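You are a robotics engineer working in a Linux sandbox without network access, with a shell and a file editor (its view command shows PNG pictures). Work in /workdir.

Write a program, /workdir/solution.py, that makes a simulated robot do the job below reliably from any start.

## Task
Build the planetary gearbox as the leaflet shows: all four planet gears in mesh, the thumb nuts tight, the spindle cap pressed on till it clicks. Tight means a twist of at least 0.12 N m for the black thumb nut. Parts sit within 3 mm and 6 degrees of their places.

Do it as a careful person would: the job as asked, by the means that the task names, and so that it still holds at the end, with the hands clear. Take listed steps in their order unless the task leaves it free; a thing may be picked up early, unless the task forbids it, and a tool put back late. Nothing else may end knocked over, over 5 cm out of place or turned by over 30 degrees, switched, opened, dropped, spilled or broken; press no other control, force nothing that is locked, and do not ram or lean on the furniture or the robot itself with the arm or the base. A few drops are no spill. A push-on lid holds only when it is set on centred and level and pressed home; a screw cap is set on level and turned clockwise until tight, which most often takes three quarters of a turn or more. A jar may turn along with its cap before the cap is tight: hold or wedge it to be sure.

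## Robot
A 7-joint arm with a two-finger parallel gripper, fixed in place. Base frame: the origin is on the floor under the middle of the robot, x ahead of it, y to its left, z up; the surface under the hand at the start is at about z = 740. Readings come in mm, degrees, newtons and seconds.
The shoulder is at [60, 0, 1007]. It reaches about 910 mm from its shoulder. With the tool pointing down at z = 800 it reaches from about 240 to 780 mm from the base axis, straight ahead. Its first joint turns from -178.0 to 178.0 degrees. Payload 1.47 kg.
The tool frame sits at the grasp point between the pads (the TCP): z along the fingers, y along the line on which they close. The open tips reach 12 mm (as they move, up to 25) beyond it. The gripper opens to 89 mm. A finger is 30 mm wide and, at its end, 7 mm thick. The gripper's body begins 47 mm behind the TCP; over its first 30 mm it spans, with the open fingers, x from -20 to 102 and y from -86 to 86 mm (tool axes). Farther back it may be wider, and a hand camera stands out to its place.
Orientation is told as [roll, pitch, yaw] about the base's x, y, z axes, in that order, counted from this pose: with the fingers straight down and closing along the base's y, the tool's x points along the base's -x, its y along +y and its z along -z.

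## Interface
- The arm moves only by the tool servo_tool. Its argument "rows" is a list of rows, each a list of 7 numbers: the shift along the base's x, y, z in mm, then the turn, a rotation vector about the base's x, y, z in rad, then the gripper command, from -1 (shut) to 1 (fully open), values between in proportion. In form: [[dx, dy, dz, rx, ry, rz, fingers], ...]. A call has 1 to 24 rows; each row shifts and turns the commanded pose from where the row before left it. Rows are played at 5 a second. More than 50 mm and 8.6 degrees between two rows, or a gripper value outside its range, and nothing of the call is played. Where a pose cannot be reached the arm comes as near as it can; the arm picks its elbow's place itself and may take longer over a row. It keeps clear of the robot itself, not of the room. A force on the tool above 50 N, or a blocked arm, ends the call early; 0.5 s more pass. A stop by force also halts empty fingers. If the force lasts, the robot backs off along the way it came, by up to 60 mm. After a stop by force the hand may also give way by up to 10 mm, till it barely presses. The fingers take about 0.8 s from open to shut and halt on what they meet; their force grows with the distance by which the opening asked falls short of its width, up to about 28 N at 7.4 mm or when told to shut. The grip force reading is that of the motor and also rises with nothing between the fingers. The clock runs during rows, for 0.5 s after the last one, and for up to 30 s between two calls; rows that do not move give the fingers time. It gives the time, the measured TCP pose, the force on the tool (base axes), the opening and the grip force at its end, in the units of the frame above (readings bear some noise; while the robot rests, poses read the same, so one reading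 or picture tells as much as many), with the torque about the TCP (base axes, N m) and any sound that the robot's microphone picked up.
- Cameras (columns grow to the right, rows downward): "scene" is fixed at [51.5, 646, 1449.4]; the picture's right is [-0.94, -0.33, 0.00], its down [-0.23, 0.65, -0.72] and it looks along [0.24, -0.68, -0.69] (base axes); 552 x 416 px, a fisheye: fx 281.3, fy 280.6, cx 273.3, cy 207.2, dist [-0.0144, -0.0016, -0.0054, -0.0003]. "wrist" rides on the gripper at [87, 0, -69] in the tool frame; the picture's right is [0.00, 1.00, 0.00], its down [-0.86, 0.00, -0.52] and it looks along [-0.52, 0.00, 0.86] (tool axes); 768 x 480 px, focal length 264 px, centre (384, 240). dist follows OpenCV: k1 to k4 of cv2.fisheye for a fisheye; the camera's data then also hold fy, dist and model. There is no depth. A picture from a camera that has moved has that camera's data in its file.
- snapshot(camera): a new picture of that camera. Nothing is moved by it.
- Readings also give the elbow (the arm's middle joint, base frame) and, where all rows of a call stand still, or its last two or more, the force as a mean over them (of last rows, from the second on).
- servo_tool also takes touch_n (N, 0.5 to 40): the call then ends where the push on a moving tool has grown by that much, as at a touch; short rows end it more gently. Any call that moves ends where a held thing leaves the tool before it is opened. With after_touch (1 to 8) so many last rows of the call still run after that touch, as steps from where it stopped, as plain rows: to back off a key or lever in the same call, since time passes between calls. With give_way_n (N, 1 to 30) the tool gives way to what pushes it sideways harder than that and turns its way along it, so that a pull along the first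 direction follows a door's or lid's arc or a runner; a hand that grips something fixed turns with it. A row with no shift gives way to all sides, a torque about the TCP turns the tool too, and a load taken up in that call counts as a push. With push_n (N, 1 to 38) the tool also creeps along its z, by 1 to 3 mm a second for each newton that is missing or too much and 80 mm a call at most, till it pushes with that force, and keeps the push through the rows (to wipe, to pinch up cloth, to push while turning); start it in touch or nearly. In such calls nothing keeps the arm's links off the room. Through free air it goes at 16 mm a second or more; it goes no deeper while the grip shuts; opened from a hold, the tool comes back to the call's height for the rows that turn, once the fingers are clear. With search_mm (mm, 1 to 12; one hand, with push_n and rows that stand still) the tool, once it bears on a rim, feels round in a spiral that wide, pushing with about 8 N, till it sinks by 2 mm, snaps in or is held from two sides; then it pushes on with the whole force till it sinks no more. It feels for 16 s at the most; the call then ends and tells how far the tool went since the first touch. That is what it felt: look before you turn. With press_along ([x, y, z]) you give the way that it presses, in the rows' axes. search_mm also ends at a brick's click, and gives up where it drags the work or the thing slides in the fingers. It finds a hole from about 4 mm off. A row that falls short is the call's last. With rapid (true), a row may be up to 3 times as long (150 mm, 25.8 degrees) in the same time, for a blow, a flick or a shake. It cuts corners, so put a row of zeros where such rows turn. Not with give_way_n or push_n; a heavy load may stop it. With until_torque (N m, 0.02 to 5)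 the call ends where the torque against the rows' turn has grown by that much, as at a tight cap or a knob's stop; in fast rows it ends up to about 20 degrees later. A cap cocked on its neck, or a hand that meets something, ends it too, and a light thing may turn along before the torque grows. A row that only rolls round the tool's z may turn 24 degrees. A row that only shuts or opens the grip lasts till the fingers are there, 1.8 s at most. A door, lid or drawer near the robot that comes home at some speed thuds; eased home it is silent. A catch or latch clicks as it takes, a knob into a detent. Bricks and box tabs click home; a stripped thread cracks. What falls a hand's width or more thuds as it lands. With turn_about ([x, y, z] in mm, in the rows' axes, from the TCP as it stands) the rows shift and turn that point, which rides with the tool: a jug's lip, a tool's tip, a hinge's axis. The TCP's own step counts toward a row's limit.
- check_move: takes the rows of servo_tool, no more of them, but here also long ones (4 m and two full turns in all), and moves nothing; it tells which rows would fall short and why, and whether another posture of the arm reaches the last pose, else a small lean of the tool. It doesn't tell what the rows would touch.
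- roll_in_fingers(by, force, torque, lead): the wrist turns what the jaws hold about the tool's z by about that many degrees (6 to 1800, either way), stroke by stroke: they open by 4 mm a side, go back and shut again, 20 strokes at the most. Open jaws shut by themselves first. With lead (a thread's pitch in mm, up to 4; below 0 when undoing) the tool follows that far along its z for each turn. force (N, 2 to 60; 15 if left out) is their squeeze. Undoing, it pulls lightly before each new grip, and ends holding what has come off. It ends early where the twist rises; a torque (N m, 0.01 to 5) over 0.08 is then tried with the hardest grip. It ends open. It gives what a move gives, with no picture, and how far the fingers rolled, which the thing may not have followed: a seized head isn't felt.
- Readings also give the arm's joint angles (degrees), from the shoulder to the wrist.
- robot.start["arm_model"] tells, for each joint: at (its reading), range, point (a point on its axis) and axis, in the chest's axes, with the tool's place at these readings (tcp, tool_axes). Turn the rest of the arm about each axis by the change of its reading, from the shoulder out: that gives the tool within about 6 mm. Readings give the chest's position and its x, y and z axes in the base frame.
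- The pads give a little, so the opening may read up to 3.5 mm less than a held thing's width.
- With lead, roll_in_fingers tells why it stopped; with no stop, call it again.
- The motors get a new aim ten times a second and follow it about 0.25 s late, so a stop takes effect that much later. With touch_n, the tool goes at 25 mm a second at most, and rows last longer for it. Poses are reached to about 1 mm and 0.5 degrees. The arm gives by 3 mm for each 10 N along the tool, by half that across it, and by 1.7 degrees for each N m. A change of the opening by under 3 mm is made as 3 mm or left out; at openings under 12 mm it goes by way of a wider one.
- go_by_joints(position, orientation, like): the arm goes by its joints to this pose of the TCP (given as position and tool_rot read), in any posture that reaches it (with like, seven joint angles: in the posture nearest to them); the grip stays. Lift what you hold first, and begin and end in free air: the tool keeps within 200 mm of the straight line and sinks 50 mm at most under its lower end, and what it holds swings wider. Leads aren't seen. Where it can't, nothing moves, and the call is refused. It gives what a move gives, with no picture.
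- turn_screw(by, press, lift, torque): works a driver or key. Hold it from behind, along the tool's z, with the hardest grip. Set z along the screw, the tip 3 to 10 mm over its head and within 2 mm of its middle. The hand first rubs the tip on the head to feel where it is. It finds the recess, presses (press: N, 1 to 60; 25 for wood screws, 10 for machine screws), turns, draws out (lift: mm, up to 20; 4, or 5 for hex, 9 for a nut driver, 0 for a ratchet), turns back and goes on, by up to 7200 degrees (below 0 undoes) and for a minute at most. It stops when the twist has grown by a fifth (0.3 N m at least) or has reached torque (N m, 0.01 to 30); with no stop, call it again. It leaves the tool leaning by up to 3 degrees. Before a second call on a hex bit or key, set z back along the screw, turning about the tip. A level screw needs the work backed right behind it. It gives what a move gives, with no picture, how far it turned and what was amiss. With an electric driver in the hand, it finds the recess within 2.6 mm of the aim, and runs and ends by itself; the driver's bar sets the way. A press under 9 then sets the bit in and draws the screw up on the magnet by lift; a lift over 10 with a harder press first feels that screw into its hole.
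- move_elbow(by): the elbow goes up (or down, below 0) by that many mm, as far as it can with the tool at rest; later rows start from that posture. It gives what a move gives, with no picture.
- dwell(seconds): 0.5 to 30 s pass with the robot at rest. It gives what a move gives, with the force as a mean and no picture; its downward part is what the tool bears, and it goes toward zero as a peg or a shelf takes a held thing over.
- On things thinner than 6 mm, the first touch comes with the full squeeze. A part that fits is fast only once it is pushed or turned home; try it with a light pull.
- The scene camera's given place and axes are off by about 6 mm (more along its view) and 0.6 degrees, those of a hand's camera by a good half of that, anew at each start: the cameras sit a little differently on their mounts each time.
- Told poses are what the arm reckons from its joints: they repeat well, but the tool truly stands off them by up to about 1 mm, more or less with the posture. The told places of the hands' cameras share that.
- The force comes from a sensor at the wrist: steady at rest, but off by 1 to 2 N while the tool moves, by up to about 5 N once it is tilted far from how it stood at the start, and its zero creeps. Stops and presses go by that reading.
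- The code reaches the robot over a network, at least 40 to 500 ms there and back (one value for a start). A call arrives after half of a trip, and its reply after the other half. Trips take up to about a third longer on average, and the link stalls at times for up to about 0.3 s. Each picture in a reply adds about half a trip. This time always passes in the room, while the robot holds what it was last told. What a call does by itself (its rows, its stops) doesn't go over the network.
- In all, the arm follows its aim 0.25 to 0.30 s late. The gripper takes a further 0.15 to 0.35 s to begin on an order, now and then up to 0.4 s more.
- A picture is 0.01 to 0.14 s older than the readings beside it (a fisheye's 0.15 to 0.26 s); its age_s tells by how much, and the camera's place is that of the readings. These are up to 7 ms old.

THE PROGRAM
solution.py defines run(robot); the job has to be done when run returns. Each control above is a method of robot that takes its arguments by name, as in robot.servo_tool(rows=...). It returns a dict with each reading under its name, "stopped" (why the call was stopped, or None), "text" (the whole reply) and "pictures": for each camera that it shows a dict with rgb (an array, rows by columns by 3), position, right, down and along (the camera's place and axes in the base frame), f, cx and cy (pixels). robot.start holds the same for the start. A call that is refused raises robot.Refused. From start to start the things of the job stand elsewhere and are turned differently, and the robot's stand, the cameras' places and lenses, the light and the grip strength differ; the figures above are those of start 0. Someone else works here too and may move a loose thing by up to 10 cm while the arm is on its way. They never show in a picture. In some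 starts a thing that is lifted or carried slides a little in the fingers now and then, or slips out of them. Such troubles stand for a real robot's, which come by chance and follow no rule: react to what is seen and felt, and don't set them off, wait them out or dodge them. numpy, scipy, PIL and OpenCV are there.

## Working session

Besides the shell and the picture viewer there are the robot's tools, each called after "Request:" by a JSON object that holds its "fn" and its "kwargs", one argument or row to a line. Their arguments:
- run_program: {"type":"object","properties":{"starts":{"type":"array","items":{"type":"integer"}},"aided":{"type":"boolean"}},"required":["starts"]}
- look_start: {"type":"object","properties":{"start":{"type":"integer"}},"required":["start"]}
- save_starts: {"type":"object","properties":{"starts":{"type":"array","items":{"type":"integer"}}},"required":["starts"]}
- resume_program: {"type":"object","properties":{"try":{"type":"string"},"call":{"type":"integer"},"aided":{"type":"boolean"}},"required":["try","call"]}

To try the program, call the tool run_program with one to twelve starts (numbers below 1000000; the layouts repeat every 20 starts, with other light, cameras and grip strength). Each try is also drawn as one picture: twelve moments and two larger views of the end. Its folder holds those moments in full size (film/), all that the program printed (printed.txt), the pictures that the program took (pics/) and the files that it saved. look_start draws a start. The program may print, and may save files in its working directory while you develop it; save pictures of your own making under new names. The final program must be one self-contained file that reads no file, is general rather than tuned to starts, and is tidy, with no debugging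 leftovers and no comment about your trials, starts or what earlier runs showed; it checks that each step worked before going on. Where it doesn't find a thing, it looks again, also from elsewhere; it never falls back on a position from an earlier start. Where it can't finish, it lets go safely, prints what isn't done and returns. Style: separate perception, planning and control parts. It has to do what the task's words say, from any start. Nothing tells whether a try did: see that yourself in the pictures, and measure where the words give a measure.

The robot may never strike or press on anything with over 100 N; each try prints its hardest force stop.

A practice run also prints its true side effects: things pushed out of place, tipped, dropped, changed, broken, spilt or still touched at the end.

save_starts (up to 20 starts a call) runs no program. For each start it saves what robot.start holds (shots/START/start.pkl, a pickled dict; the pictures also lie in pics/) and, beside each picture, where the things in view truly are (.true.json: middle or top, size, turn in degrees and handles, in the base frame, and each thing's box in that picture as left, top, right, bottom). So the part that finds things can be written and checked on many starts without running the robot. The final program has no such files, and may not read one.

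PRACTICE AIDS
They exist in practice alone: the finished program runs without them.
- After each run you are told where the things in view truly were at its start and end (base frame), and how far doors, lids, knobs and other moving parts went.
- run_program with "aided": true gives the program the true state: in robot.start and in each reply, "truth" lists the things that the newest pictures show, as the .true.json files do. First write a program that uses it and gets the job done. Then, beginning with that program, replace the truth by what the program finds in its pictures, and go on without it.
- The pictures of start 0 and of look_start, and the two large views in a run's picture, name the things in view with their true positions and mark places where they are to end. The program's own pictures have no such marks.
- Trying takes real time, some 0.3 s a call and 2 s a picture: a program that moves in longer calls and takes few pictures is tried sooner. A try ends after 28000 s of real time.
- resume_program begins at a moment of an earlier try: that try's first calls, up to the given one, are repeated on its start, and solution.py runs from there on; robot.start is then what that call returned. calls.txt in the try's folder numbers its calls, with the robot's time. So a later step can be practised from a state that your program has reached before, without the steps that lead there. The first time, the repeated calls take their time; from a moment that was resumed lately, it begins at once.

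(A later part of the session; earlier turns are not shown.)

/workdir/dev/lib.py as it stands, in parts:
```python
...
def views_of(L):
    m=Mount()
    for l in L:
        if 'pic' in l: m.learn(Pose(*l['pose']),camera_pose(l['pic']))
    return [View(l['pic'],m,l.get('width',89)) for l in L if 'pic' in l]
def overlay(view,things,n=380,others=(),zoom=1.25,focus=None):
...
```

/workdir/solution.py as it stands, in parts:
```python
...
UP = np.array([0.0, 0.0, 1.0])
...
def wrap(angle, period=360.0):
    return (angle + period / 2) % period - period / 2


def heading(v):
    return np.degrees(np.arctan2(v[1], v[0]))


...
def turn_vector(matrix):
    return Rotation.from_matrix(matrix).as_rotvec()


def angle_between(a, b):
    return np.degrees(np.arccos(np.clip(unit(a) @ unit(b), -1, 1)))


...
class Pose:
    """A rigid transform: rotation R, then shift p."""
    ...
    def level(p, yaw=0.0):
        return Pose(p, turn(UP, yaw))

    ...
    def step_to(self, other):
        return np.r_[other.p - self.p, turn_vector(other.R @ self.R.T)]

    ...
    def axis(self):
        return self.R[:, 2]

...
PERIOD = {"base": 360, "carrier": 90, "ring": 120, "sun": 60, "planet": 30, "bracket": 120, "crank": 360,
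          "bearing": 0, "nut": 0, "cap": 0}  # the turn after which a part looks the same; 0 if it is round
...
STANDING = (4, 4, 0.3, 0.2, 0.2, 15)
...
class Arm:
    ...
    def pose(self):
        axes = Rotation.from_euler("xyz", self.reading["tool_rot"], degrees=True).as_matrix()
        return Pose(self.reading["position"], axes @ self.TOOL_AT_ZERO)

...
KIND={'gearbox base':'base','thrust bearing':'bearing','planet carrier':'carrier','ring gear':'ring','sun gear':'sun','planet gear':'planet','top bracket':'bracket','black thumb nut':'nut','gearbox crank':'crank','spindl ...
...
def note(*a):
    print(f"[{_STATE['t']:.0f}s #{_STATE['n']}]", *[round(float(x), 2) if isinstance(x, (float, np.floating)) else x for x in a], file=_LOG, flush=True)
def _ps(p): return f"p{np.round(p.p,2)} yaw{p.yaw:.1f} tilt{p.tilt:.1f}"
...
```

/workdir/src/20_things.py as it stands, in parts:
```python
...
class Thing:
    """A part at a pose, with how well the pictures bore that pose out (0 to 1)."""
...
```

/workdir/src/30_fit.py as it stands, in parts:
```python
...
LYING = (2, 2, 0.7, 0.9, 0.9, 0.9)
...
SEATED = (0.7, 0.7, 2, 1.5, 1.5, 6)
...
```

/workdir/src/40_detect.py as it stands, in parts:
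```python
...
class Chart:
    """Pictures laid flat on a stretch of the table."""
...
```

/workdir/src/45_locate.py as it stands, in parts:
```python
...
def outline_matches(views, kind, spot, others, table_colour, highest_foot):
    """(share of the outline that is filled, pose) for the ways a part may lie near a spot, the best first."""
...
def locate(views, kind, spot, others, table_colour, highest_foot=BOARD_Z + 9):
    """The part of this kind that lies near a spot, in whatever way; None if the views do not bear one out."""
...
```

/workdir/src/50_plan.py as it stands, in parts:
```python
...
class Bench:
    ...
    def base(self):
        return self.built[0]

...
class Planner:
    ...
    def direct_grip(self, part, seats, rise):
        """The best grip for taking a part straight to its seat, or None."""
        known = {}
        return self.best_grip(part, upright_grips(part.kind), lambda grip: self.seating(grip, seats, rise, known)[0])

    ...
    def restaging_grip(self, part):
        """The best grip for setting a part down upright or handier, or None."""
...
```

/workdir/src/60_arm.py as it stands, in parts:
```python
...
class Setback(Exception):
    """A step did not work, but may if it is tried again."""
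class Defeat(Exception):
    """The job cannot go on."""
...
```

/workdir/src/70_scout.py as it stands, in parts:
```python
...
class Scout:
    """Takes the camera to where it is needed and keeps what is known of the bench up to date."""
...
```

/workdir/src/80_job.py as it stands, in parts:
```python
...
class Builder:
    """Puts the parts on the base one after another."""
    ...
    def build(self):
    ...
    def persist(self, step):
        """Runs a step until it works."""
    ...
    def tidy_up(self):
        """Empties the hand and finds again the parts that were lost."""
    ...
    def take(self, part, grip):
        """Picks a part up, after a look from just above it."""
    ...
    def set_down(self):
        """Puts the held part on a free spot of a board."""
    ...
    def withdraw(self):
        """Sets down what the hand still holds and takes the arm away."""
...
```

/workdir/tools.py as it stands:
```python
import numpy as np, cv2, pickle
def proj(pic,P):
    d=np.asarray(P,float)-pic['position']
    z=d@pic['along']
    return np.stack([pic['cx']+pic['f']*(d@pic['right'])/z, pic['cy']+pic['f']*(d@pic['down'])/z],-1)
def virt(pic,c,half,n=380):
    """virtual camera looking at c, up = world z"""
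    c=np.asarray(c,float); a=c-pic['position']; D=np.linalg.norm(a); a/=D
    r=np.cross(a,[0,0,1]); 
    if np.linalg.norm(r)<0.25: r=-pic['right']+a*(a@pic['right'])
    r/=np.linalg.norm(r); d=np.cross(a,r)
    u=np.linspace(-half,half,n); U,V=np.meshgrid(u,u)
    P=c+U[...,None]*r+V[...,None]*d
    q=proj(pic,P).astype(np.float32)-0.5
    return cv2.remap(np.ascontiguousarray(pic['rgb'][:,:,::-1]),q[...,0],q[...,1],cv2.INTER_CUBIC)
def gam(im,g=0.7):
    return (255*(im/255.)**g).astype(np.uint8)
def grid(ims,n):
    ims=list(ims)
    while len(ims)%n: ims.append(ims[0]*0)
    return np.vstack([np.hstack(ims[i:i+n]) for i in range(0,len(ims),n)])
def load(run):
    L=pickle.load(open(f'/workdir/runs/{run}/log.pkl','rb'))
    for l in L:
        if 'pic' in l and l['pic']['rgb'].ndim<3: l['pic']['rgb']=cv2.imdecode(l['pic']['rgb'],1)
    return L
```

```bash
cd /workdir
cat > dev/watch.py <<'EOF'
# ---- dev: log the key methods ----
def _fmt(x):
    if isinstance(x, Pose): return _ps(x)
    if isinstance(x, Grip): return f"<grip w{x.width:.0f} c{x.cost:.1f} lean{angle_between(x.pose.axis,-UP):.0f} p{np.round(x.pose.p,1)}>"
    if isinstance(x, View): return 'view'
    if isinstance(x, (tuple, list)): return '(' + ', '.join(_fmt(y) for y in x) + ')'
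    if isinstance(x, (float, np.floating)): return f"{x:.1f}"
    return str(x)
def _watch(cls, name, args=True, before=False, after=None):
    f = getattr(cls, name)
    def g(s, *a, **k):
        if before: note('>>', name, _fmt(a) if args else '')
        t0 = _tm.process_time(); r = f(s, *a, **k)
        if not before or r is not None or after: note('==', name, _fmt(a) if args and not before else '', '' if r is None and after else '-> ' + _fmt(r), after(s) if after else '', f'cpu{_tm.process_time()-t0:.1f}')
        return r
    setattr(cls, name, g)
def _truth(s, kinds=None):
    T = s.arm.robot.truth or []
    return 'TRUTH ' + '; '.join(f"{KIND[t['name']]} {t['centre']} y{t['yaw']:.0f} t{t.get('tilt',0)}" for t in T if t['name'] in KIND and (kinds is None or KIND[t['name']] in kinds) and (not s.bench.built or np.linalg.norm(np.array(t['centre'][:2]) - s.bench.base.pose.p[:2]) < 80))
def _held(s):
    h = s.arm.held; return f"p{np.round(h.pose.p,1)} axis{np.round(np.degrees(h.pose.axis[:2]),1)} yaw{heading(h.pose.R[:,0]):.1f} s{h.support:.2f}"
_watch(Scout, 'inspect'); _watch(Scout, 'find', before=True)
_watch(Scout, 'draw_overview', after=lambda s: (np.round([b.mean(0) for b in s.bench.boards]).tolist(), None if s.bench.leaflet is None else len(s.bench.leaflet)))
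_watch(Scout, 'find_base', after=lambda s: (s.bench.base, s.arm.mount.error.p, np.degrees(turn_vector(s.arm.mount.error.R))))
_watch(Scout, 'check_held', False, after=_held)
_watch(Scout, 'check_built', False, after=lambda s: [(t.kind, np.round(t.pose.p[:2], 1).tolist(), round(float(wrap(t.pose.yaw - (s.bench.base.pose.yaw if t.kind != 'base' else 0), PERIOD[t.kind])), 1), round(float(t.support), 2)) for t in s.bench.built if t.kind in ('base', 'carrier', 'sun')])
_refit = Scout.refit
def _r(s, view, thing, spread, *a):
    r = _refit(s, view, thing, spread, *a)
    if spread in (STANDING, LYING, SEATED): st = thing.pose.step_to(r.pose); note('== seen', thing.kind, np.round(st[:3], 1), np.round(np.degrees(st[3:]), 1), f's{r.support:.2f}')
    return r
Scout.refit = _r
_watch(Builder, 'choose'); _watch(Builder, 'lower', False); _watch(Builder, 'set_down', before=True); _watch(Builder, 'tighten')
_watch(Builder, 'let_go', False, after=lambda s: _truth(s, ('base', s.bench.built[-1].kind)) if s.arm.robot.truth else '')
_watch(Planner, 'resting', False) if 0 else None
_init = Setback.__init__
def _sb(s, *a): _init(s, *a); note('!! SETBACK', *a)
Setback.__init__ = _sb
def print(*a, _p=print):
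    note('PRINT', *a)
    if not str(a[0]).startswith('Trying'): _p(*a)
EOF
cat > dev/exp5.py <<'EOF'
def run(robot):
    b = Builder(robot)
    try:
        b.persist(b.scout.survey); b.persist(b.scout.find_base); b.persist(b.take_stock)
        keep = b.bench.built
        for part in [t for t in b.bench.loose if t.pose.tilt > 10]:
            kind = part.kind; spot = part.middle
            def step():
                part = max([t for t in b.bench.loose if t.kind == kind], key=lambda t: t.pose.tilt)
                if part.pose.tilt < 10: return
                st = [Pose.level(b.bench.base.pose([24, 0, 90]), y) for y in range(0, 360, 30)]
                g = b.planner.direct_grip(part, st, 30); d = bool(g)
                g = g or b.planner.restaging_grip(part); note('== plan', part, _fmt(g), d)
                if not g: raise Defeat('no grip')
                b.take(part, g); b.set_down(); b.tidy_up()
            b.persist(step)
        print('tilts', [round(float(t.pose.tilt)) for t in b.bench.loose])
    except Defeat as e: print('DEFEAT', e)
    b.withdraw()
EOF
cat build.py; python build.py exp5 watch trace; python -c "import ast;ast.parse(open('solution.py').read())"
```

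```text
"""python build.py [dev files...]  -> solution.py"""
import glob,sys
src=''.join(open(f).read() for f in sorted(glob.glob('/workdir/src/*.py')))
for f in sys.argv[1:]: src+='\n\n'+open(f'/workdir/dev/{f}.py').read()
open('/workdir/solution.py','w').write(src); compile(src,'solution.py','exec'); print(len(src.splitlines()),'lines')
1955 lines
```

Request:
{"fn": "run_program", "kwargs": {
  "starts": [27,28,35,39],
  "aided": true
}}

```text
start 27: the program crashed; ended at 4 s after 1 calls; force stops 0; side effects: none; picture: runs/010_start27/film.png
truly, at the start (base frame, mm): gearbox base middle [406.0, -99.0, 778.0], turned 84.0 degrees; thrust bearing middle [342.0, 50.0, 759.0], turned -86.0 degrees; planet carrier middle [483.0, 24.0, 760.0], turned 76.0 degrees; ring gear middle [519.0, 262.0, 766.0], turned -162.0 degrees; sun gear middle [320.0, 104.0, 770.0], turned -67.0 degrees; planet gear middle [347.0, 280.0, 757.0], turned 82.0 degrees; planet gear middle [313.0, 159.0, 760.0], turned -116.0 degrees; planet gear middle [298.0, -224.0, 752.0], turned 96.0 degrees; planet gear middle [355.0, -276.0, 760.0], turned 151.0 degrees; top bracket middle [489.0, -381.0, 753.0], turned -90.0 degrees; gearbox crank middle [485.0, -257.0, 765.0], turned 121.0 degrees; black thumb nut middle [414.0, -209.0, 756.0], turned -127.0 degrees; black thumb nut middle [323.0, -420.0, 751.0], turned -41.0 degrees; black thumb nut middle [362.0, -365.0, 756.0], turned 85.0 degrees; spindle cap middle [391.0, -422.0, 756.0], turned -27.0 degrees; gear board middle [415.0, 151.0, 750.0], turned -86.0 degrees
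truly, at the end (base frame, mm): gearbox base middle [406.0, -99.0, 778.0], turned 84.0 degrees; thrust bearing middle [342.0, 50.0, 759.0], turned -86.0 degrees; planet carrier middle [483.0, 24.0, 760.0], turned 76.0 degrees; ring gear middle [519.0, 262.0, 766.0], turned -162.0 degrees; sun gear middle [320.0, 104.0, 770.0], turned -67.0 degrees; planet gear middle [347.0, 280.0, 757.0], turned 82.0 degrees; planet gear middle [313.0, 159.0, 760.0], turned -116.0 degrees; planet gear middle [298.0, -224.0, 752.0], turned 96.0 degrees; planet gear middle [355.0, -276.0, 760.0], turned 151.0 degrees; top bracket middle [489.0, -381.0, 753.0], turned -90.0 degrees; gearbox crank middle [485.0, -257.0, 765.0], turned 121.0 degrees; black thumb nut middle [414.0, -209.0, 756.0], turned -127.0 degrees; black thumb nut middle [323.0, -420.0, 751.0], turned -41.0 degrees; black thumb nut middle [362.0, -365.0, 756.0], turned 85.0 degrees; spindle cap middle [391.0, -422.0, 756.0], turned -27.0 degrees; gear board middle [415.0, 151.0, 750.0], turned -86.0 degrees
obot, control)(**arguments)
                   ~~~~~~~~~~~~~~~~~~~~~~~~~~~~^^^^^^^^^^^^^
  File "solution.py", line 1945, in call
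    note('  ', name, opts, '->', r['position'], r['tool_rot'], 'F', r.get('mean force') or r['ft_force'], 'T', r['torque'], 'w', r['grip_width'], r['grip_force'], 'q', np.round(r['joint angles']).astype(int).tolist(),
    ~~~~^^^^^^^^^^^^^^^^^^^^^^^^^^^^^^^^^^^^^^^^^^^^^^^^^^^^^^^^^^^^^^^^^^^^^^^^^^^^^^^^^^^^^^^^^^^^^^^^^^^^^^^^^^^^^^^^^^^^^^^^^^^^^^^^^^^^^^^^^^^^^^^^^^^^^^^^^^^^^^^^^^^^^^^^^^^^^^^^^^^^^^^^^^^^^^^^^^^^^^^^^^^^^^^^^
         {k: v for k, v in r.items() if k not in ('stopped', 'text', 'time', 'position', 'tool_rot', 'ft_force', 'mean force', 'torque', 'grip_width', 'grip_force', 'joint angles', 'elbow', 'pictures', 'truth', 'chest position', 'chest axes') and 'joints allow' not in k} or '', str(r['stopped'] or '')[:110], ' | '.join(extra)[:400])
         ^^^^^^^^^^^^^^^^^^^^^^^^^^^^^^^^^^^^^^^^^^^^^^^^^^^^^^^^^^^^^^^^^^^^^^^^^^^^^^^^^^^^^^^^^^^^^^^^^^^^^^^^^^^^^^^^^^^^^^^^^^^^^^^^^^^^^^^^^^^^^^^^^^^^^^^^^^^^^^^^^^^^^^^^^^^^^^^^^^^^^^^^^^^^^^^^^^^^^^^^^^^^^^^^^^^^^^^^^^^^^^^^^^^^^^^^^^^^^^^^^^^^^^^^^^^^^^^^^^^^^^^^^^^^^^^^^^^^^^^^^^^^^^^^^^^^^^^^^^^^^^^^^^^^^^^^^^^^^^^^^^^^^
  File "solution.py", line 1925, in note
    print(f"[{_STATE['t']:.0f}s #{_STATE['n']}]", *[round(float(x), 2) if isinstance(x, (float, np.floating)) else x for x in a], file=_LOG, flush=True)
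    ~~~~~^^^^^^^^^^^^^^^^^^^^^^^^^^^^^^^^^^^^^^^^^^^^^^^^^^^^^^^^^^^^^^^^^^^^^^^^^^^^^^^^^^^^^^^^^^^^^^^^^^^^^^^^^^^^^^^^^^^^^^^^^^^^^^^^^^^^^^^^^^^^^^^
TypeError: print() got an unexpected keyword argument 'file'

During handling of the above exception, another exception occurred:

Traceback (most recent call last):
  File "solution.py", line 1954, in run
    note(_tb.format_exc()); print(_tb.format_exc()[-600:])
    ~~~~^^^^^^^^^^^^^^^^^^
  File "solution.py", line 1925, in note
    print(f"[{_STATE['t']:.0f}s #{_STATE['n']}]", *[round(float(x), 2) if isinstance(x, (float, np.floating)) else x for x in a], file=_LOG, flush=True)
    ~~~~~^^^^^^^^^^^^^^^^^^^^^^^^^^^^^^^^^^^^^^^^^^^^^^^^^^^^^^^^^^^^^^^^^^^^^^^^^^^^^^^^^^^^^^^^^^^^^^^^^^^^^^^^^^^^^^^^^^^^^^^^^^^^^^^^^^^^^^^^^^^^^^^
TypeError: print() got an unexpected keyword argument 'file'

start 28: the program crashed; ended at 4 s after 1 calls; force stops 0; side effects: none; picture: runs/010_start28/film.png
truly, at the start (base frame, mm): gearbox base middle [441.0, -41.0, 778.0], turned 85.0 degrees; thrust bearing middle [328.0, 111.0, 759.0], turned -94.0 degrees; planet carrier middle [464.0, 171.0, 761.0], turned 76.0 degrees; ring gear middle [444.0, 319.0, 768.0], turned -21.0 degrees; sun gear middle [335.0, 176.0, 770.0], turned -94.0 degrees; planet gear middle [343.0, 301.0, 760.0], turned -94.0 degrees; planet gear middle [338.0, 239.0, 760.0], turned -94.0 degrees; planet gear middle [386.0, -155.0, 757.0], turned 167.0 degrees; planet gear middle [336.0, -176.0, 760.0], turned -86.0 degrees; top bracket middle [479.0, -345.0, 753.0], turned -90.0 degrees; gearbox crank middle [513.0, -230.0, 765.0], turned 46.0 degrees; black thumb nut middle [436.0, -166.0, 756.0], turned -128.0 degrees; black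 thumb nut middle [307.0, -223.0, 752.0], turned 90.0 degrees; gear board middle [415.0, 200.0, 750.0], turned -94.0 degrees
truly, at the end (base frame, mm): gearbox base middle [441.0, -41.0, 778.0], turned 85.0 degrees; thrust bearing middle [328.0, 111.0, 759.0], turned -94.0 degrees; planet carrier middle [464.0, 171.0, 761.0], turned 76.0 degrees; ring gear middle [444.0, 319.0, 768.0], turned -21.0 degrees; sun gear middle [335.0, 176.0, 770.0], turned -94.0 degrees; planet gear middle [343.0, 301.0, 760.0], turned -94.0 degrees; planet gear middle [338.0, 239.0, 760.0], turned -94.0 degrees; planet gear middle [386.0, -155.0, 757.0], turned 167.0 degrees; planet gear middle [336.0, -176.0, 760.0], turned -86.0 degrees; top bracket middle [479.0, -345.0, 753.0], turned -90.0 degrees; gearbox crank middle [513.0, -230.0, 765.0], turned 46.0 degrees; black thumb nut middle [436.0, -166.0, 756.0], turned -128.0 degrees; black thumb nut middle [307.0, -223.0, 752.0], turned 90.0 degrees; gear board middle [415.0, 200.0, 750.0], turned -94.0 degrees
obot, control)(**arguments)
                   ~~~~~~~~~~~~~~~~~~~~~~~~~~~~^^^^^^^^^^^^^
  File "solution.py", line 1945, in call
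    note('  ', name, opts, '->', r['position'], r['tool_rot'], 'F', r.get('mean force') or r['ft_force'], 'T', r['torque'], 'w', r['grip_width'], r['grip_force'], 'q', np.round(r['joint angles']).astype(int).tolist(),
    ~~~~^^^^^^^^^^^^^^^^^^^^^^^^^^^^^^^^^^^^^^^^^^^^^^^^^^^^^^^^^^^^^^^^^^^^^^^^^^^^^^^^^^^^^^^^^^^^^^^^^^^^^^^^^^^^^^^^^^^^^^^^^^^^^^^^^^^^^^^^^^^^^^^^^^^^^^^^^^^^^^^^^^^^^^^^^^^^^^^^^^^^^^^^^^^^^^^^^^^^^^^^^^^^^^^^^
         {k: v for k, v in r.items() if k not in ('stopped', 'text', 'time', 'position', 'tool_rot', 'ft_force', 'mean force', 'torque', 'grip_width', 'grip_force', 'joint angles', 'elbow', 'pictures', 'truth', 'chest position', 'chest axes') and 'joints allow' not in k} or '', str(r['stopped'] or '')[:110], ' | '.join(extra)[:400])
         ^^^^^^^^^^^^^^^^^^^^^^^^^^^^^^^^^^^^^^^^^^^^^^^^^^^^^^^^^^^^^^^^^^^^^^^^^^^^^^^^^^^^^^^^^^^^^^^^^^^^^^^^^^^^^^^^^^^^^^^^^^^^^^^^^^^^^^^^^^^^^^^^^^^^^^^^^^^^^^^^^^^^^^^^^^^^^^^^^^^^^^^^^^^^^^^^^^^^^^^^^^^^^^^^^^^^^^^^^^^^^^^^^^^^^^^^^^^^^^^^^^^^^^^^^^^^^^^^^^^^^^^^^^^^^^^^^^^^^^^^^^^^^^^^^^^^^^^^^^^^^^^^^^^^^^^^^^^^^^^^^^^^^
  File "solution.py", line 1925, in note
    print(f"[{_STATE['t']:.0f}s #{_STATE['n']}]", *[round(float(x), 2) if isinstance(x, (float, np.floating)) else x for x in a], file=_LOG, flush=True)
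    ~~~~~^^^^^^^^^^^^^^^^^^^^^^^^^^^^^^^^^^^^^^^^^^^^^^^^^^^^^^^^^^^^^^^^^^^^^^^^^^^^^^^^^^^^^^^^^^^^^^^^^^^^^^^^^^^^^^^^^^^^^^^^^^^^^^^^^^^^^^^^^^^^^^^
TypeError: print() got an unexpected keyword argument 'file'

During handling of the above exception, another exception occurred:

Traceback (most recent call last):
  File "solution.py", line 1954, in run
    note(_tb.format_exc()); print(_tb.format_exc()[-600:])
    ~~~~^^^^^^^^^^^^^^^^^^
  File "solution.py", line 1925, in note
    print(f"[{_STATE['t']:.0f}s #{_STATE['n']}]", *[round(float(x), 2) if isinstance(x, (float, np.floating)) else x for x in a], file=_LOG, flush=True)
    ~~~~~^^^^^^^^^^^^^^^^^^^^^^^^^^^^^^^^^^^^^^^^^^^^^^^^^^^^^^^^^^^^^^^^^^^^^^^^^^^^^^^^^^^^^^^^^^^^^^^^^^^^^^^^^^^^^^^^^^^^^^^^^^^^^^^^^^^^^^^^^^^^^^^
TypeError: print() got an unexpected keyword argument 'file'

start 35: the program crashed; ended at 4 s after 1 calls; force stops 0; side effects: none; picture: runs/010_start35/film.png
truly, at the start (base frame, mm): gearbox base middle [369.0, 257.0, 778.0], turned -2.0 degrees; thrust bearing middle [235.0, 337.0, 759.0], turned -44.0 degrees; planet carrier middle [279.0, 446.0, 761.0], turned 166.0 degrees; ring gear middle [123.0, 547.0, 768.0], turned 53.0 degrees; sun gear middle [71.0, 378.0, 752.0], turned -24.0 degrees; planet gear middle [176.0, 333.0, 756.0], turned 136.0 degrees; planet gear middle [232.0, 508.0, 760.0], turned -112.0 degrees; planet gear middle [434.0, 74.0, 756.0], turned 62.0 degrees; planet gear middle [568.0, -61.0, 756.0], turned -132.0 degrees; top bracket middle [653.0, 95.0, 753.0], turned -45.0 degrees; gearbox crank middle [585.0, 201.0, 765.0], turned 141.0 degrees; black thumb nut middle [650.0, -18.0, 751.0], turned 40.0 degrees; black thumb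 nut middle [535.0, 113.0, 756.0], turned -45.0 degrees; black thumb nut middle [542.0, 43.0, 756.0], turned -27.0 degrees; spindle cap middle [585.0, -23.0, 756.0], turned -45.0 degrees; cover board middle [580.0, 99.0, 744.0], turned -45.0 degrees
truly, at the end (base frame, mm): gearbox base middle [369.0, 257.0, 778.0], turned -2.0 degrees; thrust bearing middle [235.0, 337.0, 759.0], turned -44.0 degrees; planet carrier middle [279.0, 446.0, 761.0], turned 166.0 degrees; ring gear middle [123.0, 547.0, 768.0], turned 53.0 degrees; sun gear middle [71.0, 378.0, 752.0], turned -24.0 degrees; planet gear middle [176.0, 333.0, 756.0], turned 136.0 degrees; planet gear middle [232.0, 508.0, 760.0], turned -112.0 degrees; planet gear middle [434.0, 74.0, 756.0], turned 62.0 degrees; planet gear middle [568.0, -61.0, 756.0], turned -132.0 degrees; top bracket middle [653.0, 95.0, 753.0], turned -45.0 degrees; gearbox crank middle [585.0, 201.0, 765.0], turned 141.0 degrees; black thumb nut middle [650.0, -18.0, 751.0], turned 40.0 degrees; black thumb nut middle [535.0, 113.0, 756.0], turned -45.0 degrees; black thumb nut middle [542.0, 43.0, 756.0], turned -27.0 degrees; spindle cap middle [585.0, -23.0, 756.0], turned -45.0 degrees; gear board middle [223.0, 460.0, 750.0], turned -44.0 degrees
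obot, control)(**arguments)
                   ~~~~~~~~~~~~~~~~~~~~~~~~~~~~^^^^^^^^^^^^^
  File "solution.py", line 1945, in call
    note('  ', name, opts, '->', r['position'], r['tool_rot'], 'F', r.get('mean force') or r['ft_force'], 'T', r['torque'], 'w', r['grip_width'], r['grip_force'], 'q', np.round(r['joint angles']).astype(int).tolist(),
    ~~~~^^^^^^^^^^^^^^^^^^^^^^^^^^^^^^^^^^^^^^^^^^^^^^^^^^^^^^^^^^^^^^^^^^^^^^^^^^^^^^^^^^^^^^^^^^^^^^^^^^^^^^^^^^^^^^^^^^^^^^^^^^^^^^^^^^^^^^^^^^^^^^^^^^^^^^^^^^^^^^^^^^^^^^^^^^^^^^^^^^^^^^^^^^^^^^^^^^^^^^^^^^^^^^^^^
         {k: v for k, v in r.items() if k not in ('stopped', 'text', 'time', 'position', 'tool_rot', 'ft_force', 'mean force', 'torque', 'grip_width', 'grip_force', 'joint angles', 'elbow', 'pictures', 'truth', 'chest position', 'chest axes') and 'joints allow' not in k} or '', str(r['stopped'] or '')[:110], ' | '.join(extra)[:400])
         ^^^^^^^^^^^^^^^^^^^^^^^^^^^^^^^^^^^^^^^^^^^^^^^^^^^^^^^^^^^^^^^^^^^^^^^^^^^^^^^^^^^^^^^^^^^^^^^^^^^^^^^^^^^^^^^^^^^^^^^^^^^^^^^^^^^^^^^^^^^^^^^^^^^^^^^^^^^^^^^^^^^^^^^^^^^^^^^^^^^^^^^^^^^^^^^^^^^^^^^^^^^^^^^^^^^^^^^^^^^^^^^^^^^^^^^^^^^^^^^^^^^^^^^^^^^^^^^^^^^^^^^^^^^^^^^^^^^^^^^^^^^^^^^^^^^^^^^^^^^^^^^^^^^^^^^^^^^^^^^^^^^^^
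  File "solution.py", line 1925, in note
    print(f"[{_STATE['t']:.0f}s #{_STATE['n']}]", *[round(float(x), 2) if isinstance(x, (float, np.floating)) else x for x in a], file=_LOG, flush=True)
    ~~~~~^^^^^^^^^^^^^^^^^^^^^^^^^^^^^^^^^^^^^^^^^^^^^^^^^^^^^^^^^^^^^^^^^^^^^^^^^^^^^^^^^^^^^^^^^^^^^^^^^^^^^^^^^^^^^^^^^^^^^^^^^^^^^^^^^^^^^^^^^^^^^^^
TypeError: print() got an unexpected keyword argument 'file'

During handling of the above exception, another exception occurred:

Traceback (most recent call last):
  File "solution.py", line 1954, in run
    note(_tb.format_exc()); print(_tb.format_exc()[-600:])
    ~~~~^^^^^^^^^^^^^^^^^^
  File "solution.py", line 1925, in note
    print(f"[{_STATE['t']:.0f}s #{_STATE['n']}]", *[round(float(x), 2) if isinstance(x, (float, np.floating)) else x for x in a], file=_LOG, flush=True)
    ~~~~~^^^^^^^^^^^^^^^^^^^^^^^^^^^^^^^^^^^^^^^^^^^^^^^^^^^^^^^^^^^^^^^^^^^^^^^^^^^^^^^^^^^^^^^^^^^^^^^^^^^^^^^^^^^^^^^^^^^^^^^^^^^^^^^^^^^^^^^^^^^^^^^
TypeError: print() got an unexpected keyword argument 'file'

start 39: the program crashed; ended at 3 s after 1 calls; force stops 0; side effects: none; picture: runs/010_start39/film.png
truly, at the start (base frame, mm): gearbox base middle [575.0, 328.0, 778.0], turned -153.0 degrees; thrust bearing middle [368.0, 342.0, 759.0], turned -47.0 degrees; planet carrier middle [373.0, 451.0, 761.0], turned 60.0 degrees; ring gear middle [326.0, 596.0, 768.0], turned -65.0 degrees; sun gear middle [322.0, 361.0, 770.0], turned -24.0 degrees; planet gear middle [239.0, 481.0, 760.0], turned -47.0 degrees; planet gear middle [245.0, 401.0, 753.0], turned 126.0 degrees; planet gear middle [579.0, 103.0, 760.0], turned 35.0 degrees; planet gear middle [636.0, 87.0, 760.0], turned 82.0 degrees; top bracket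 middle [794.0, 95.0, 753.0], turned -45.0 degrees; gearbox crank middle [757.0, 200.0, 765.0], turned 173.0 degrees; black thumb nut middle [794.0, -18.0, 750.0], turned 30.0 degrees; black thumb nut middle [757.0, 24.0, 756.0], turned 142.0 degrees; black thumb nut middle [701.0, 38.0, 756.0], turned -29.0 degrees; spindle cap middle [718.0, -3.0, 756.0], turned -77.0 degrees; gear board middle [362.0, 466.0, 750.0], turned -47.0 degrees
truly, at the end (base frame, mm): gearbox base middle [575.0, 328.0, 778.0], turned -153.0 degrees; thrust bearing middle [368.0, 342.0, 759.0], turned -47.0 degrees; planet carrier middle [373.0, 451.0, 761.0], turned 60.0 degrees; ring gear middle [326.0, 596.0, 768.0], turned -65.0 degrees; sun gear middle [322.0, 361.0, 770.0], turned -24.0 degrees; planet gear middle [239.0, 481.0, 760.0], turned -47.0 degrees; planet gear middle [245.0, 401.0, 753.0], turned 126.0 degrees; planet gear middle [579.0, 103.0, 760.0], turned 35.0 degrees; planet gear middle [636.0, 87.0, 760.0], turned 82.0 degrees; top bracket middle [794.0, 95.0, 753.0], turned -45.0 degrees; gearbox crank middle [757.0, 200.0, 765.0], turned 173.0 degrees; black thumb nut middle [794.0, -18.0, 750.0], turned 30.0 degrees; black thumb nut middle [757.0, 24.0, 756.0], turned 142.0 degrees; black thumb nut middle [701.0, 38.0, 756.0], turned -29.0 degrees; spindle cap middle [718.0, -3.0, 756.0], turned -77.0 degrees; gear board middle [362.0, 466.0, 750.0], turned -47.0 degrees
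obot, control)(**arguments)
                   ~~~~~~~~~~~~~~~~~~~~~~~~~~~~^^^^^^^^^^^^^
  File "solution.py", line 1945, in call
    note('  ', name, opts, '->', r['position'], r['tool_rot'], 'F', r.get('mean force') or r['ft_force'], 'T', r['torque'], 'w', r['grip_width'], r['grip_force'], 'q', np.round(r['joint angles']).astype(int).tolist(),
    ~~~~^^^^^^^^^^^^^^^^^^^^^^^^^^^^^^^^^^^^^^^^^^^^^^^^^^^^^^^^^^^^^^^^^^^^^^^^^^^^^^^^^^^^^^^^^^^^^^^^^^^^^^^^^^^^^^^^^^^^^^^^^^^^^^^^^^^^^^^^^^^^^^^^^^^^^^^^^^^^^^^^^^^^^^^^^^^^^^^^^^^^^^^^^^^^^^^^^^^^^^^^^^^^^^^^^
         {k: v for k, v in r.items() if k not in ('stopped', 'text', 'time', 'position', 'tool_rot', 'ft_force', 'mean force', 'torque', 'grip_width', 'grip_force', 'joint angles', 'elbow', 'pictures', 'truth', 'chest position', 'chest axes') and 'joints allow' not in k} or '', str(r['stopped'] or '')[:110], ' | '.join(extra)[:400])
         ^^^^^^^^^^^^^^^^^^^^^^^^^^^^^^^^^^^^^^^^^^^^^^^^^^^^^^^^^^^^^^^^^^^^^^^^^^^^^^^^^^^^^^^^^^^^^^^^^^^^^^^^^^^^^^^^^^^^^^^^^^^^^^^^^^^^^^^^^^^^^^^^^^^^^^^^^^^^^^^^^^^^^^^^^^^^^^^^^^^^^^^^^^^^^^^^^^^^^^^^^^^^^^^^^^^^^^^^^^^^^^^^^^^^^^^^^^^^^^^^^^^^^^^^^^^^^^^^^^^^^^^^^^^^^^^^^^^^^^^^^^^^^^^^^^^^^^^^^^^^^^^^^^^^^^^^^^^^^^^^^^^^^
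  File "solution.py", line 1925, in note
    print(f"[{_STATE['t']:.0f}s #{_STATE['n']}]", *[round(float(x), 2) if isinstance(x, (float, np.floating)) else x for x in a], file=_LOG, flush=True)
    ~~~~~^^^^^^^^^^^^^^^^^^^^^^^^^^^^^^^^^^^^^^^^^^^^^^^^^^^^^^^^^^^^^^^^^^^^^^^^^^^^^^^^^^^^^^^^^^^^^^^^^^^^^^^^^^^^^^^^^^^^^^^^^^^^^^^^^^^^^^^^^^^^^^^
TypeError: print() got an unexpected keyword argument 'file'

During handling of the above exception, another exception occurred:

Traceback (most recent call last):
  File "solution.py", line 1954, in run
    note(_tb.format_exc()); print(_tb.format_exc()[-600:])
    ~~~~^^^^^^^^^^^^^^^^^^
  File "solution.py", line 1925, in note
    print(f"[{_STATE['t']:.0f}s #{_STATE['n']}]", *[round(float(x), 2) if isinstance(x, (float, np.floating)) else x for x in a], file=_LOG, flush=True)
    ~~~~~^^^^^^^^^^^^^^^^^^^^^^^^^^^^^^^^^^^^^^^^^^^^^^^^^^^^^^^^^^^^^^^^^^^^^^^^^^^^^^^^^^^^^^^^^^^^^^^^^^^^^^^^^^^^^^^^^^^^^^^^^^^^^^^^^^^^^^^^^^^^^^^
TypeError: print() got an unexpected keyword argument 'file'
```

```bash
cd /workdir; python - <<'EOF'
s=open('dev/watch.py').read()
s=s[:s.index('def print(')]+'''def print(*a, _p=print, **k):
    if k: return _p(*a, **k)
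    note('PRINT', *a)
    if not str(a[0]).startswith('Trying'): _p(*a)
'''
open('dev/watch.py','w').write(s)
s=open('dev/trace.py').read()
s=s.replace("print(_tb.format_exc()[-600:])","print('CRASH', _tb.format_exc()[-200:])")
open('dev/trace.py','w').write(s)
EOF
python build.py exp5 watch trace
```

```text
1956 lines
```

Request:
{"fn": "run_program", "kwargs": {
  "starts": [27],
  "aided": true
}}

```text
start 27: the program ran to its end; ended at 213 s after 113 calls; force stops 0; side effects: none; picture: runs/011_start27/film.png
truly, at the start (base frame, mm): gearbox base middle [406.0, -99.0, 778.0], turned 84.0 degrees; thrust bearing middle [342.0, 50.0, 759.0], turned -86.0 degrees; planet carrier middle [483.0, 24.0, 760.0], turned 76.0 degrees; ring gear middle [519.0, 262.0, 766.0], turned -162.0 degrees; sun gear middle [320.0, 104.0, 770.0], turned -67.0 degrees; planet gear middle [347.0, 280.0, 757.0], turned 82.0 degrees; planet gear middle [313.0, 159.0, 760.0], turned -116.0 degrees; planet gear middle [298.0, -224.0, 752.0], turned 96.0 degrees; planet gear middle [355.0, -276.0, 760.0], turned 151.0 degrees; top bracket middle [489.0, -381.0, 753.0], turned -90.0 degrees; gearbox crank middle [485.0, -257.0, 765.0], turned 121.0 degrees; black thumb nut middle [414.0, -209.0, 756.0], turned -127.0 degrees; black thumb nut middle [323.0, -420.0, 751.0], turned -41.0 degrees; black thumb nut middle [362.0, -365.0, 756.0], turned 85.0 degrees; spindle cap middle [391.0, -422.0, 756.0], turned -27.0 degrees; gear board middle [415.0, 151.0, 750.0], turned -86.0 degrees
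truly, at the end (base frame, mm): gearbox base middle [406.0, -99.0, 778.0], turned 84.0 degrees; thrust bearing middle [342.0, 50.0, 759.0], turned -86.0 degrees; planet carrier middle [483.0, 24.0, 760.0], turned 76.0 degrees; ring gear middle [519.0, 262.0, 766.0], turned -162.0 degrees; sun gear middle [320.0, 104.0, 770.0], turned -67.0 degrees; planet gear middle [347.0, 280.0, 757.0], turned 82.0 degrees; planet gear middle [313.0, 159.0, 760.0], turned -116.0 degrees; planet gear middle [298.0, -224.0, 752.0], turned 96.0 degrees; planet gear middle [355.0, -276.0, 760.0], turned 151.0 degrees; top bracket middle [489.0, -381.0, 753.0], turned -90.0 degrees; gearbox crank middle [485.0, -257.0, 765.0], turned 121.0 degrees; black thumb nut middle [414.0, -209.0, 756.0], turned -127.0 degrees; black thumb nut middle [323.0, -420.0, 751.0], turned -41.0 degrees; black thumb nut middle [362.0, -365.0, 756.0], turned 85.0 degrees; spindle cap middle [391.0, -422.0, 756.0], turned -27.0 degrees; gearbox leaflet middle [710.0, -83.0, 873.0], turned -87.0 degrees
DEFEAT a base is nowhere to be seen
```

```bash
cd /workdir; grep "==\|>>\|!!\|PRINT\|Error\|File" runs/011_start27/log.txt | cut -c1-220
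```

```text
[10s #6] == draw_overview ()  ([[444.0, -324.0], [412.0, 156.0]], 28) cpu0.1
[10s #6] >> find (base)
[18s #10] == inspect (base, [404.19 -96.  ]) -> None  cpu1.0
[27s #14] == inspect (base, [156.19 338.  ]) -> None  cpu0.1
[37s #20] == inspect (base, [385.59 -95.21]) -> None  cpu1.1
[46s #26] == inspect (base, [ 258.09 -299.21]) -> None  cpu0.1
[59s #34] == inspect (base, [415.59 -90.71]) -> None  cpu1.1
[65s #38] == inspect (base, [579.09 -77.21]) -> None  cpu0.1
[78s #46] == inspect (base, [ 408.09 -129.71]) -> None  cpu1.0
[92s #54] == inspect (base, [ 259.59 -381.71]) -> None  cpu0.1
[119s #66] == inspect (base, [ 540.09 -518.21]) -> None  cpu1.0
[130s #72] == inspect (base, [549.09 251.29]) -> None  cpu0.1
[142s #78] == inspect (base, [ 378.09 -591.71]) -> None  cpu0.9
[147s #82] == inspect (base, [ 262.59 -527.21]) -> None  cpu0.1
[160s #89] == inspect (base, [259.59 389.29]) -> None  cpu0.1
[174s #96] == inspect (base, [ 270.09 -572.21]) -> None  cpu0.1
[201s #108] == inspect (base, [532.59 435.79]) -> None  cpu1.0
[207s #110] PRINT DEFEAT a base is nowhere to be seen
```

```bash
cd /workdir; cat > tmp/t9.py <<'EOF'
exec(open('/workdir/dev/lib.py').read())
L=load('011_start27'); V=views_of(L); C=Chart(V[:3],(-200,-900),(1150,1000),4.0); print(C.table_colour)
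spot=np.array([404.,-96]); M=outline_matches(V[3:5],'base',spot,[],C.table_colour,758)
for f,p in M[:3]: print(f,p.p,p.yaw)
r=locate(V[3:5],'base',spot,[],C.table_colour); print(r.support,r.pose.p,r.pose.yaw,r.pose.tilt)
im=np.hstack([overlay(v,[r],384) for v in V[3:5]]+[overlay(v,[Thing('base',M[0][1])],384) for v in V[3:5]])
cv2.imwrite('tmp/a.png',np.vstack([im,np.hstack([cv2.resize(v.rgb[:,:,::-1],(512,320)) for v in V[:3]])]))
EOF
python tmp/t9.py
```

```text
[ 0.15 -0.08  4.85]
0.7672313 [379.85 -86.72 739.61] 72.0
0.76470184 [384.31 -92.74 739.61] 80.0
0.744268 [379.89 -86.7  739.61] 64.0
0.11312563591072487 [381.54 -86.45 739.85] 72.14104269790516 0.2811447848020404
```

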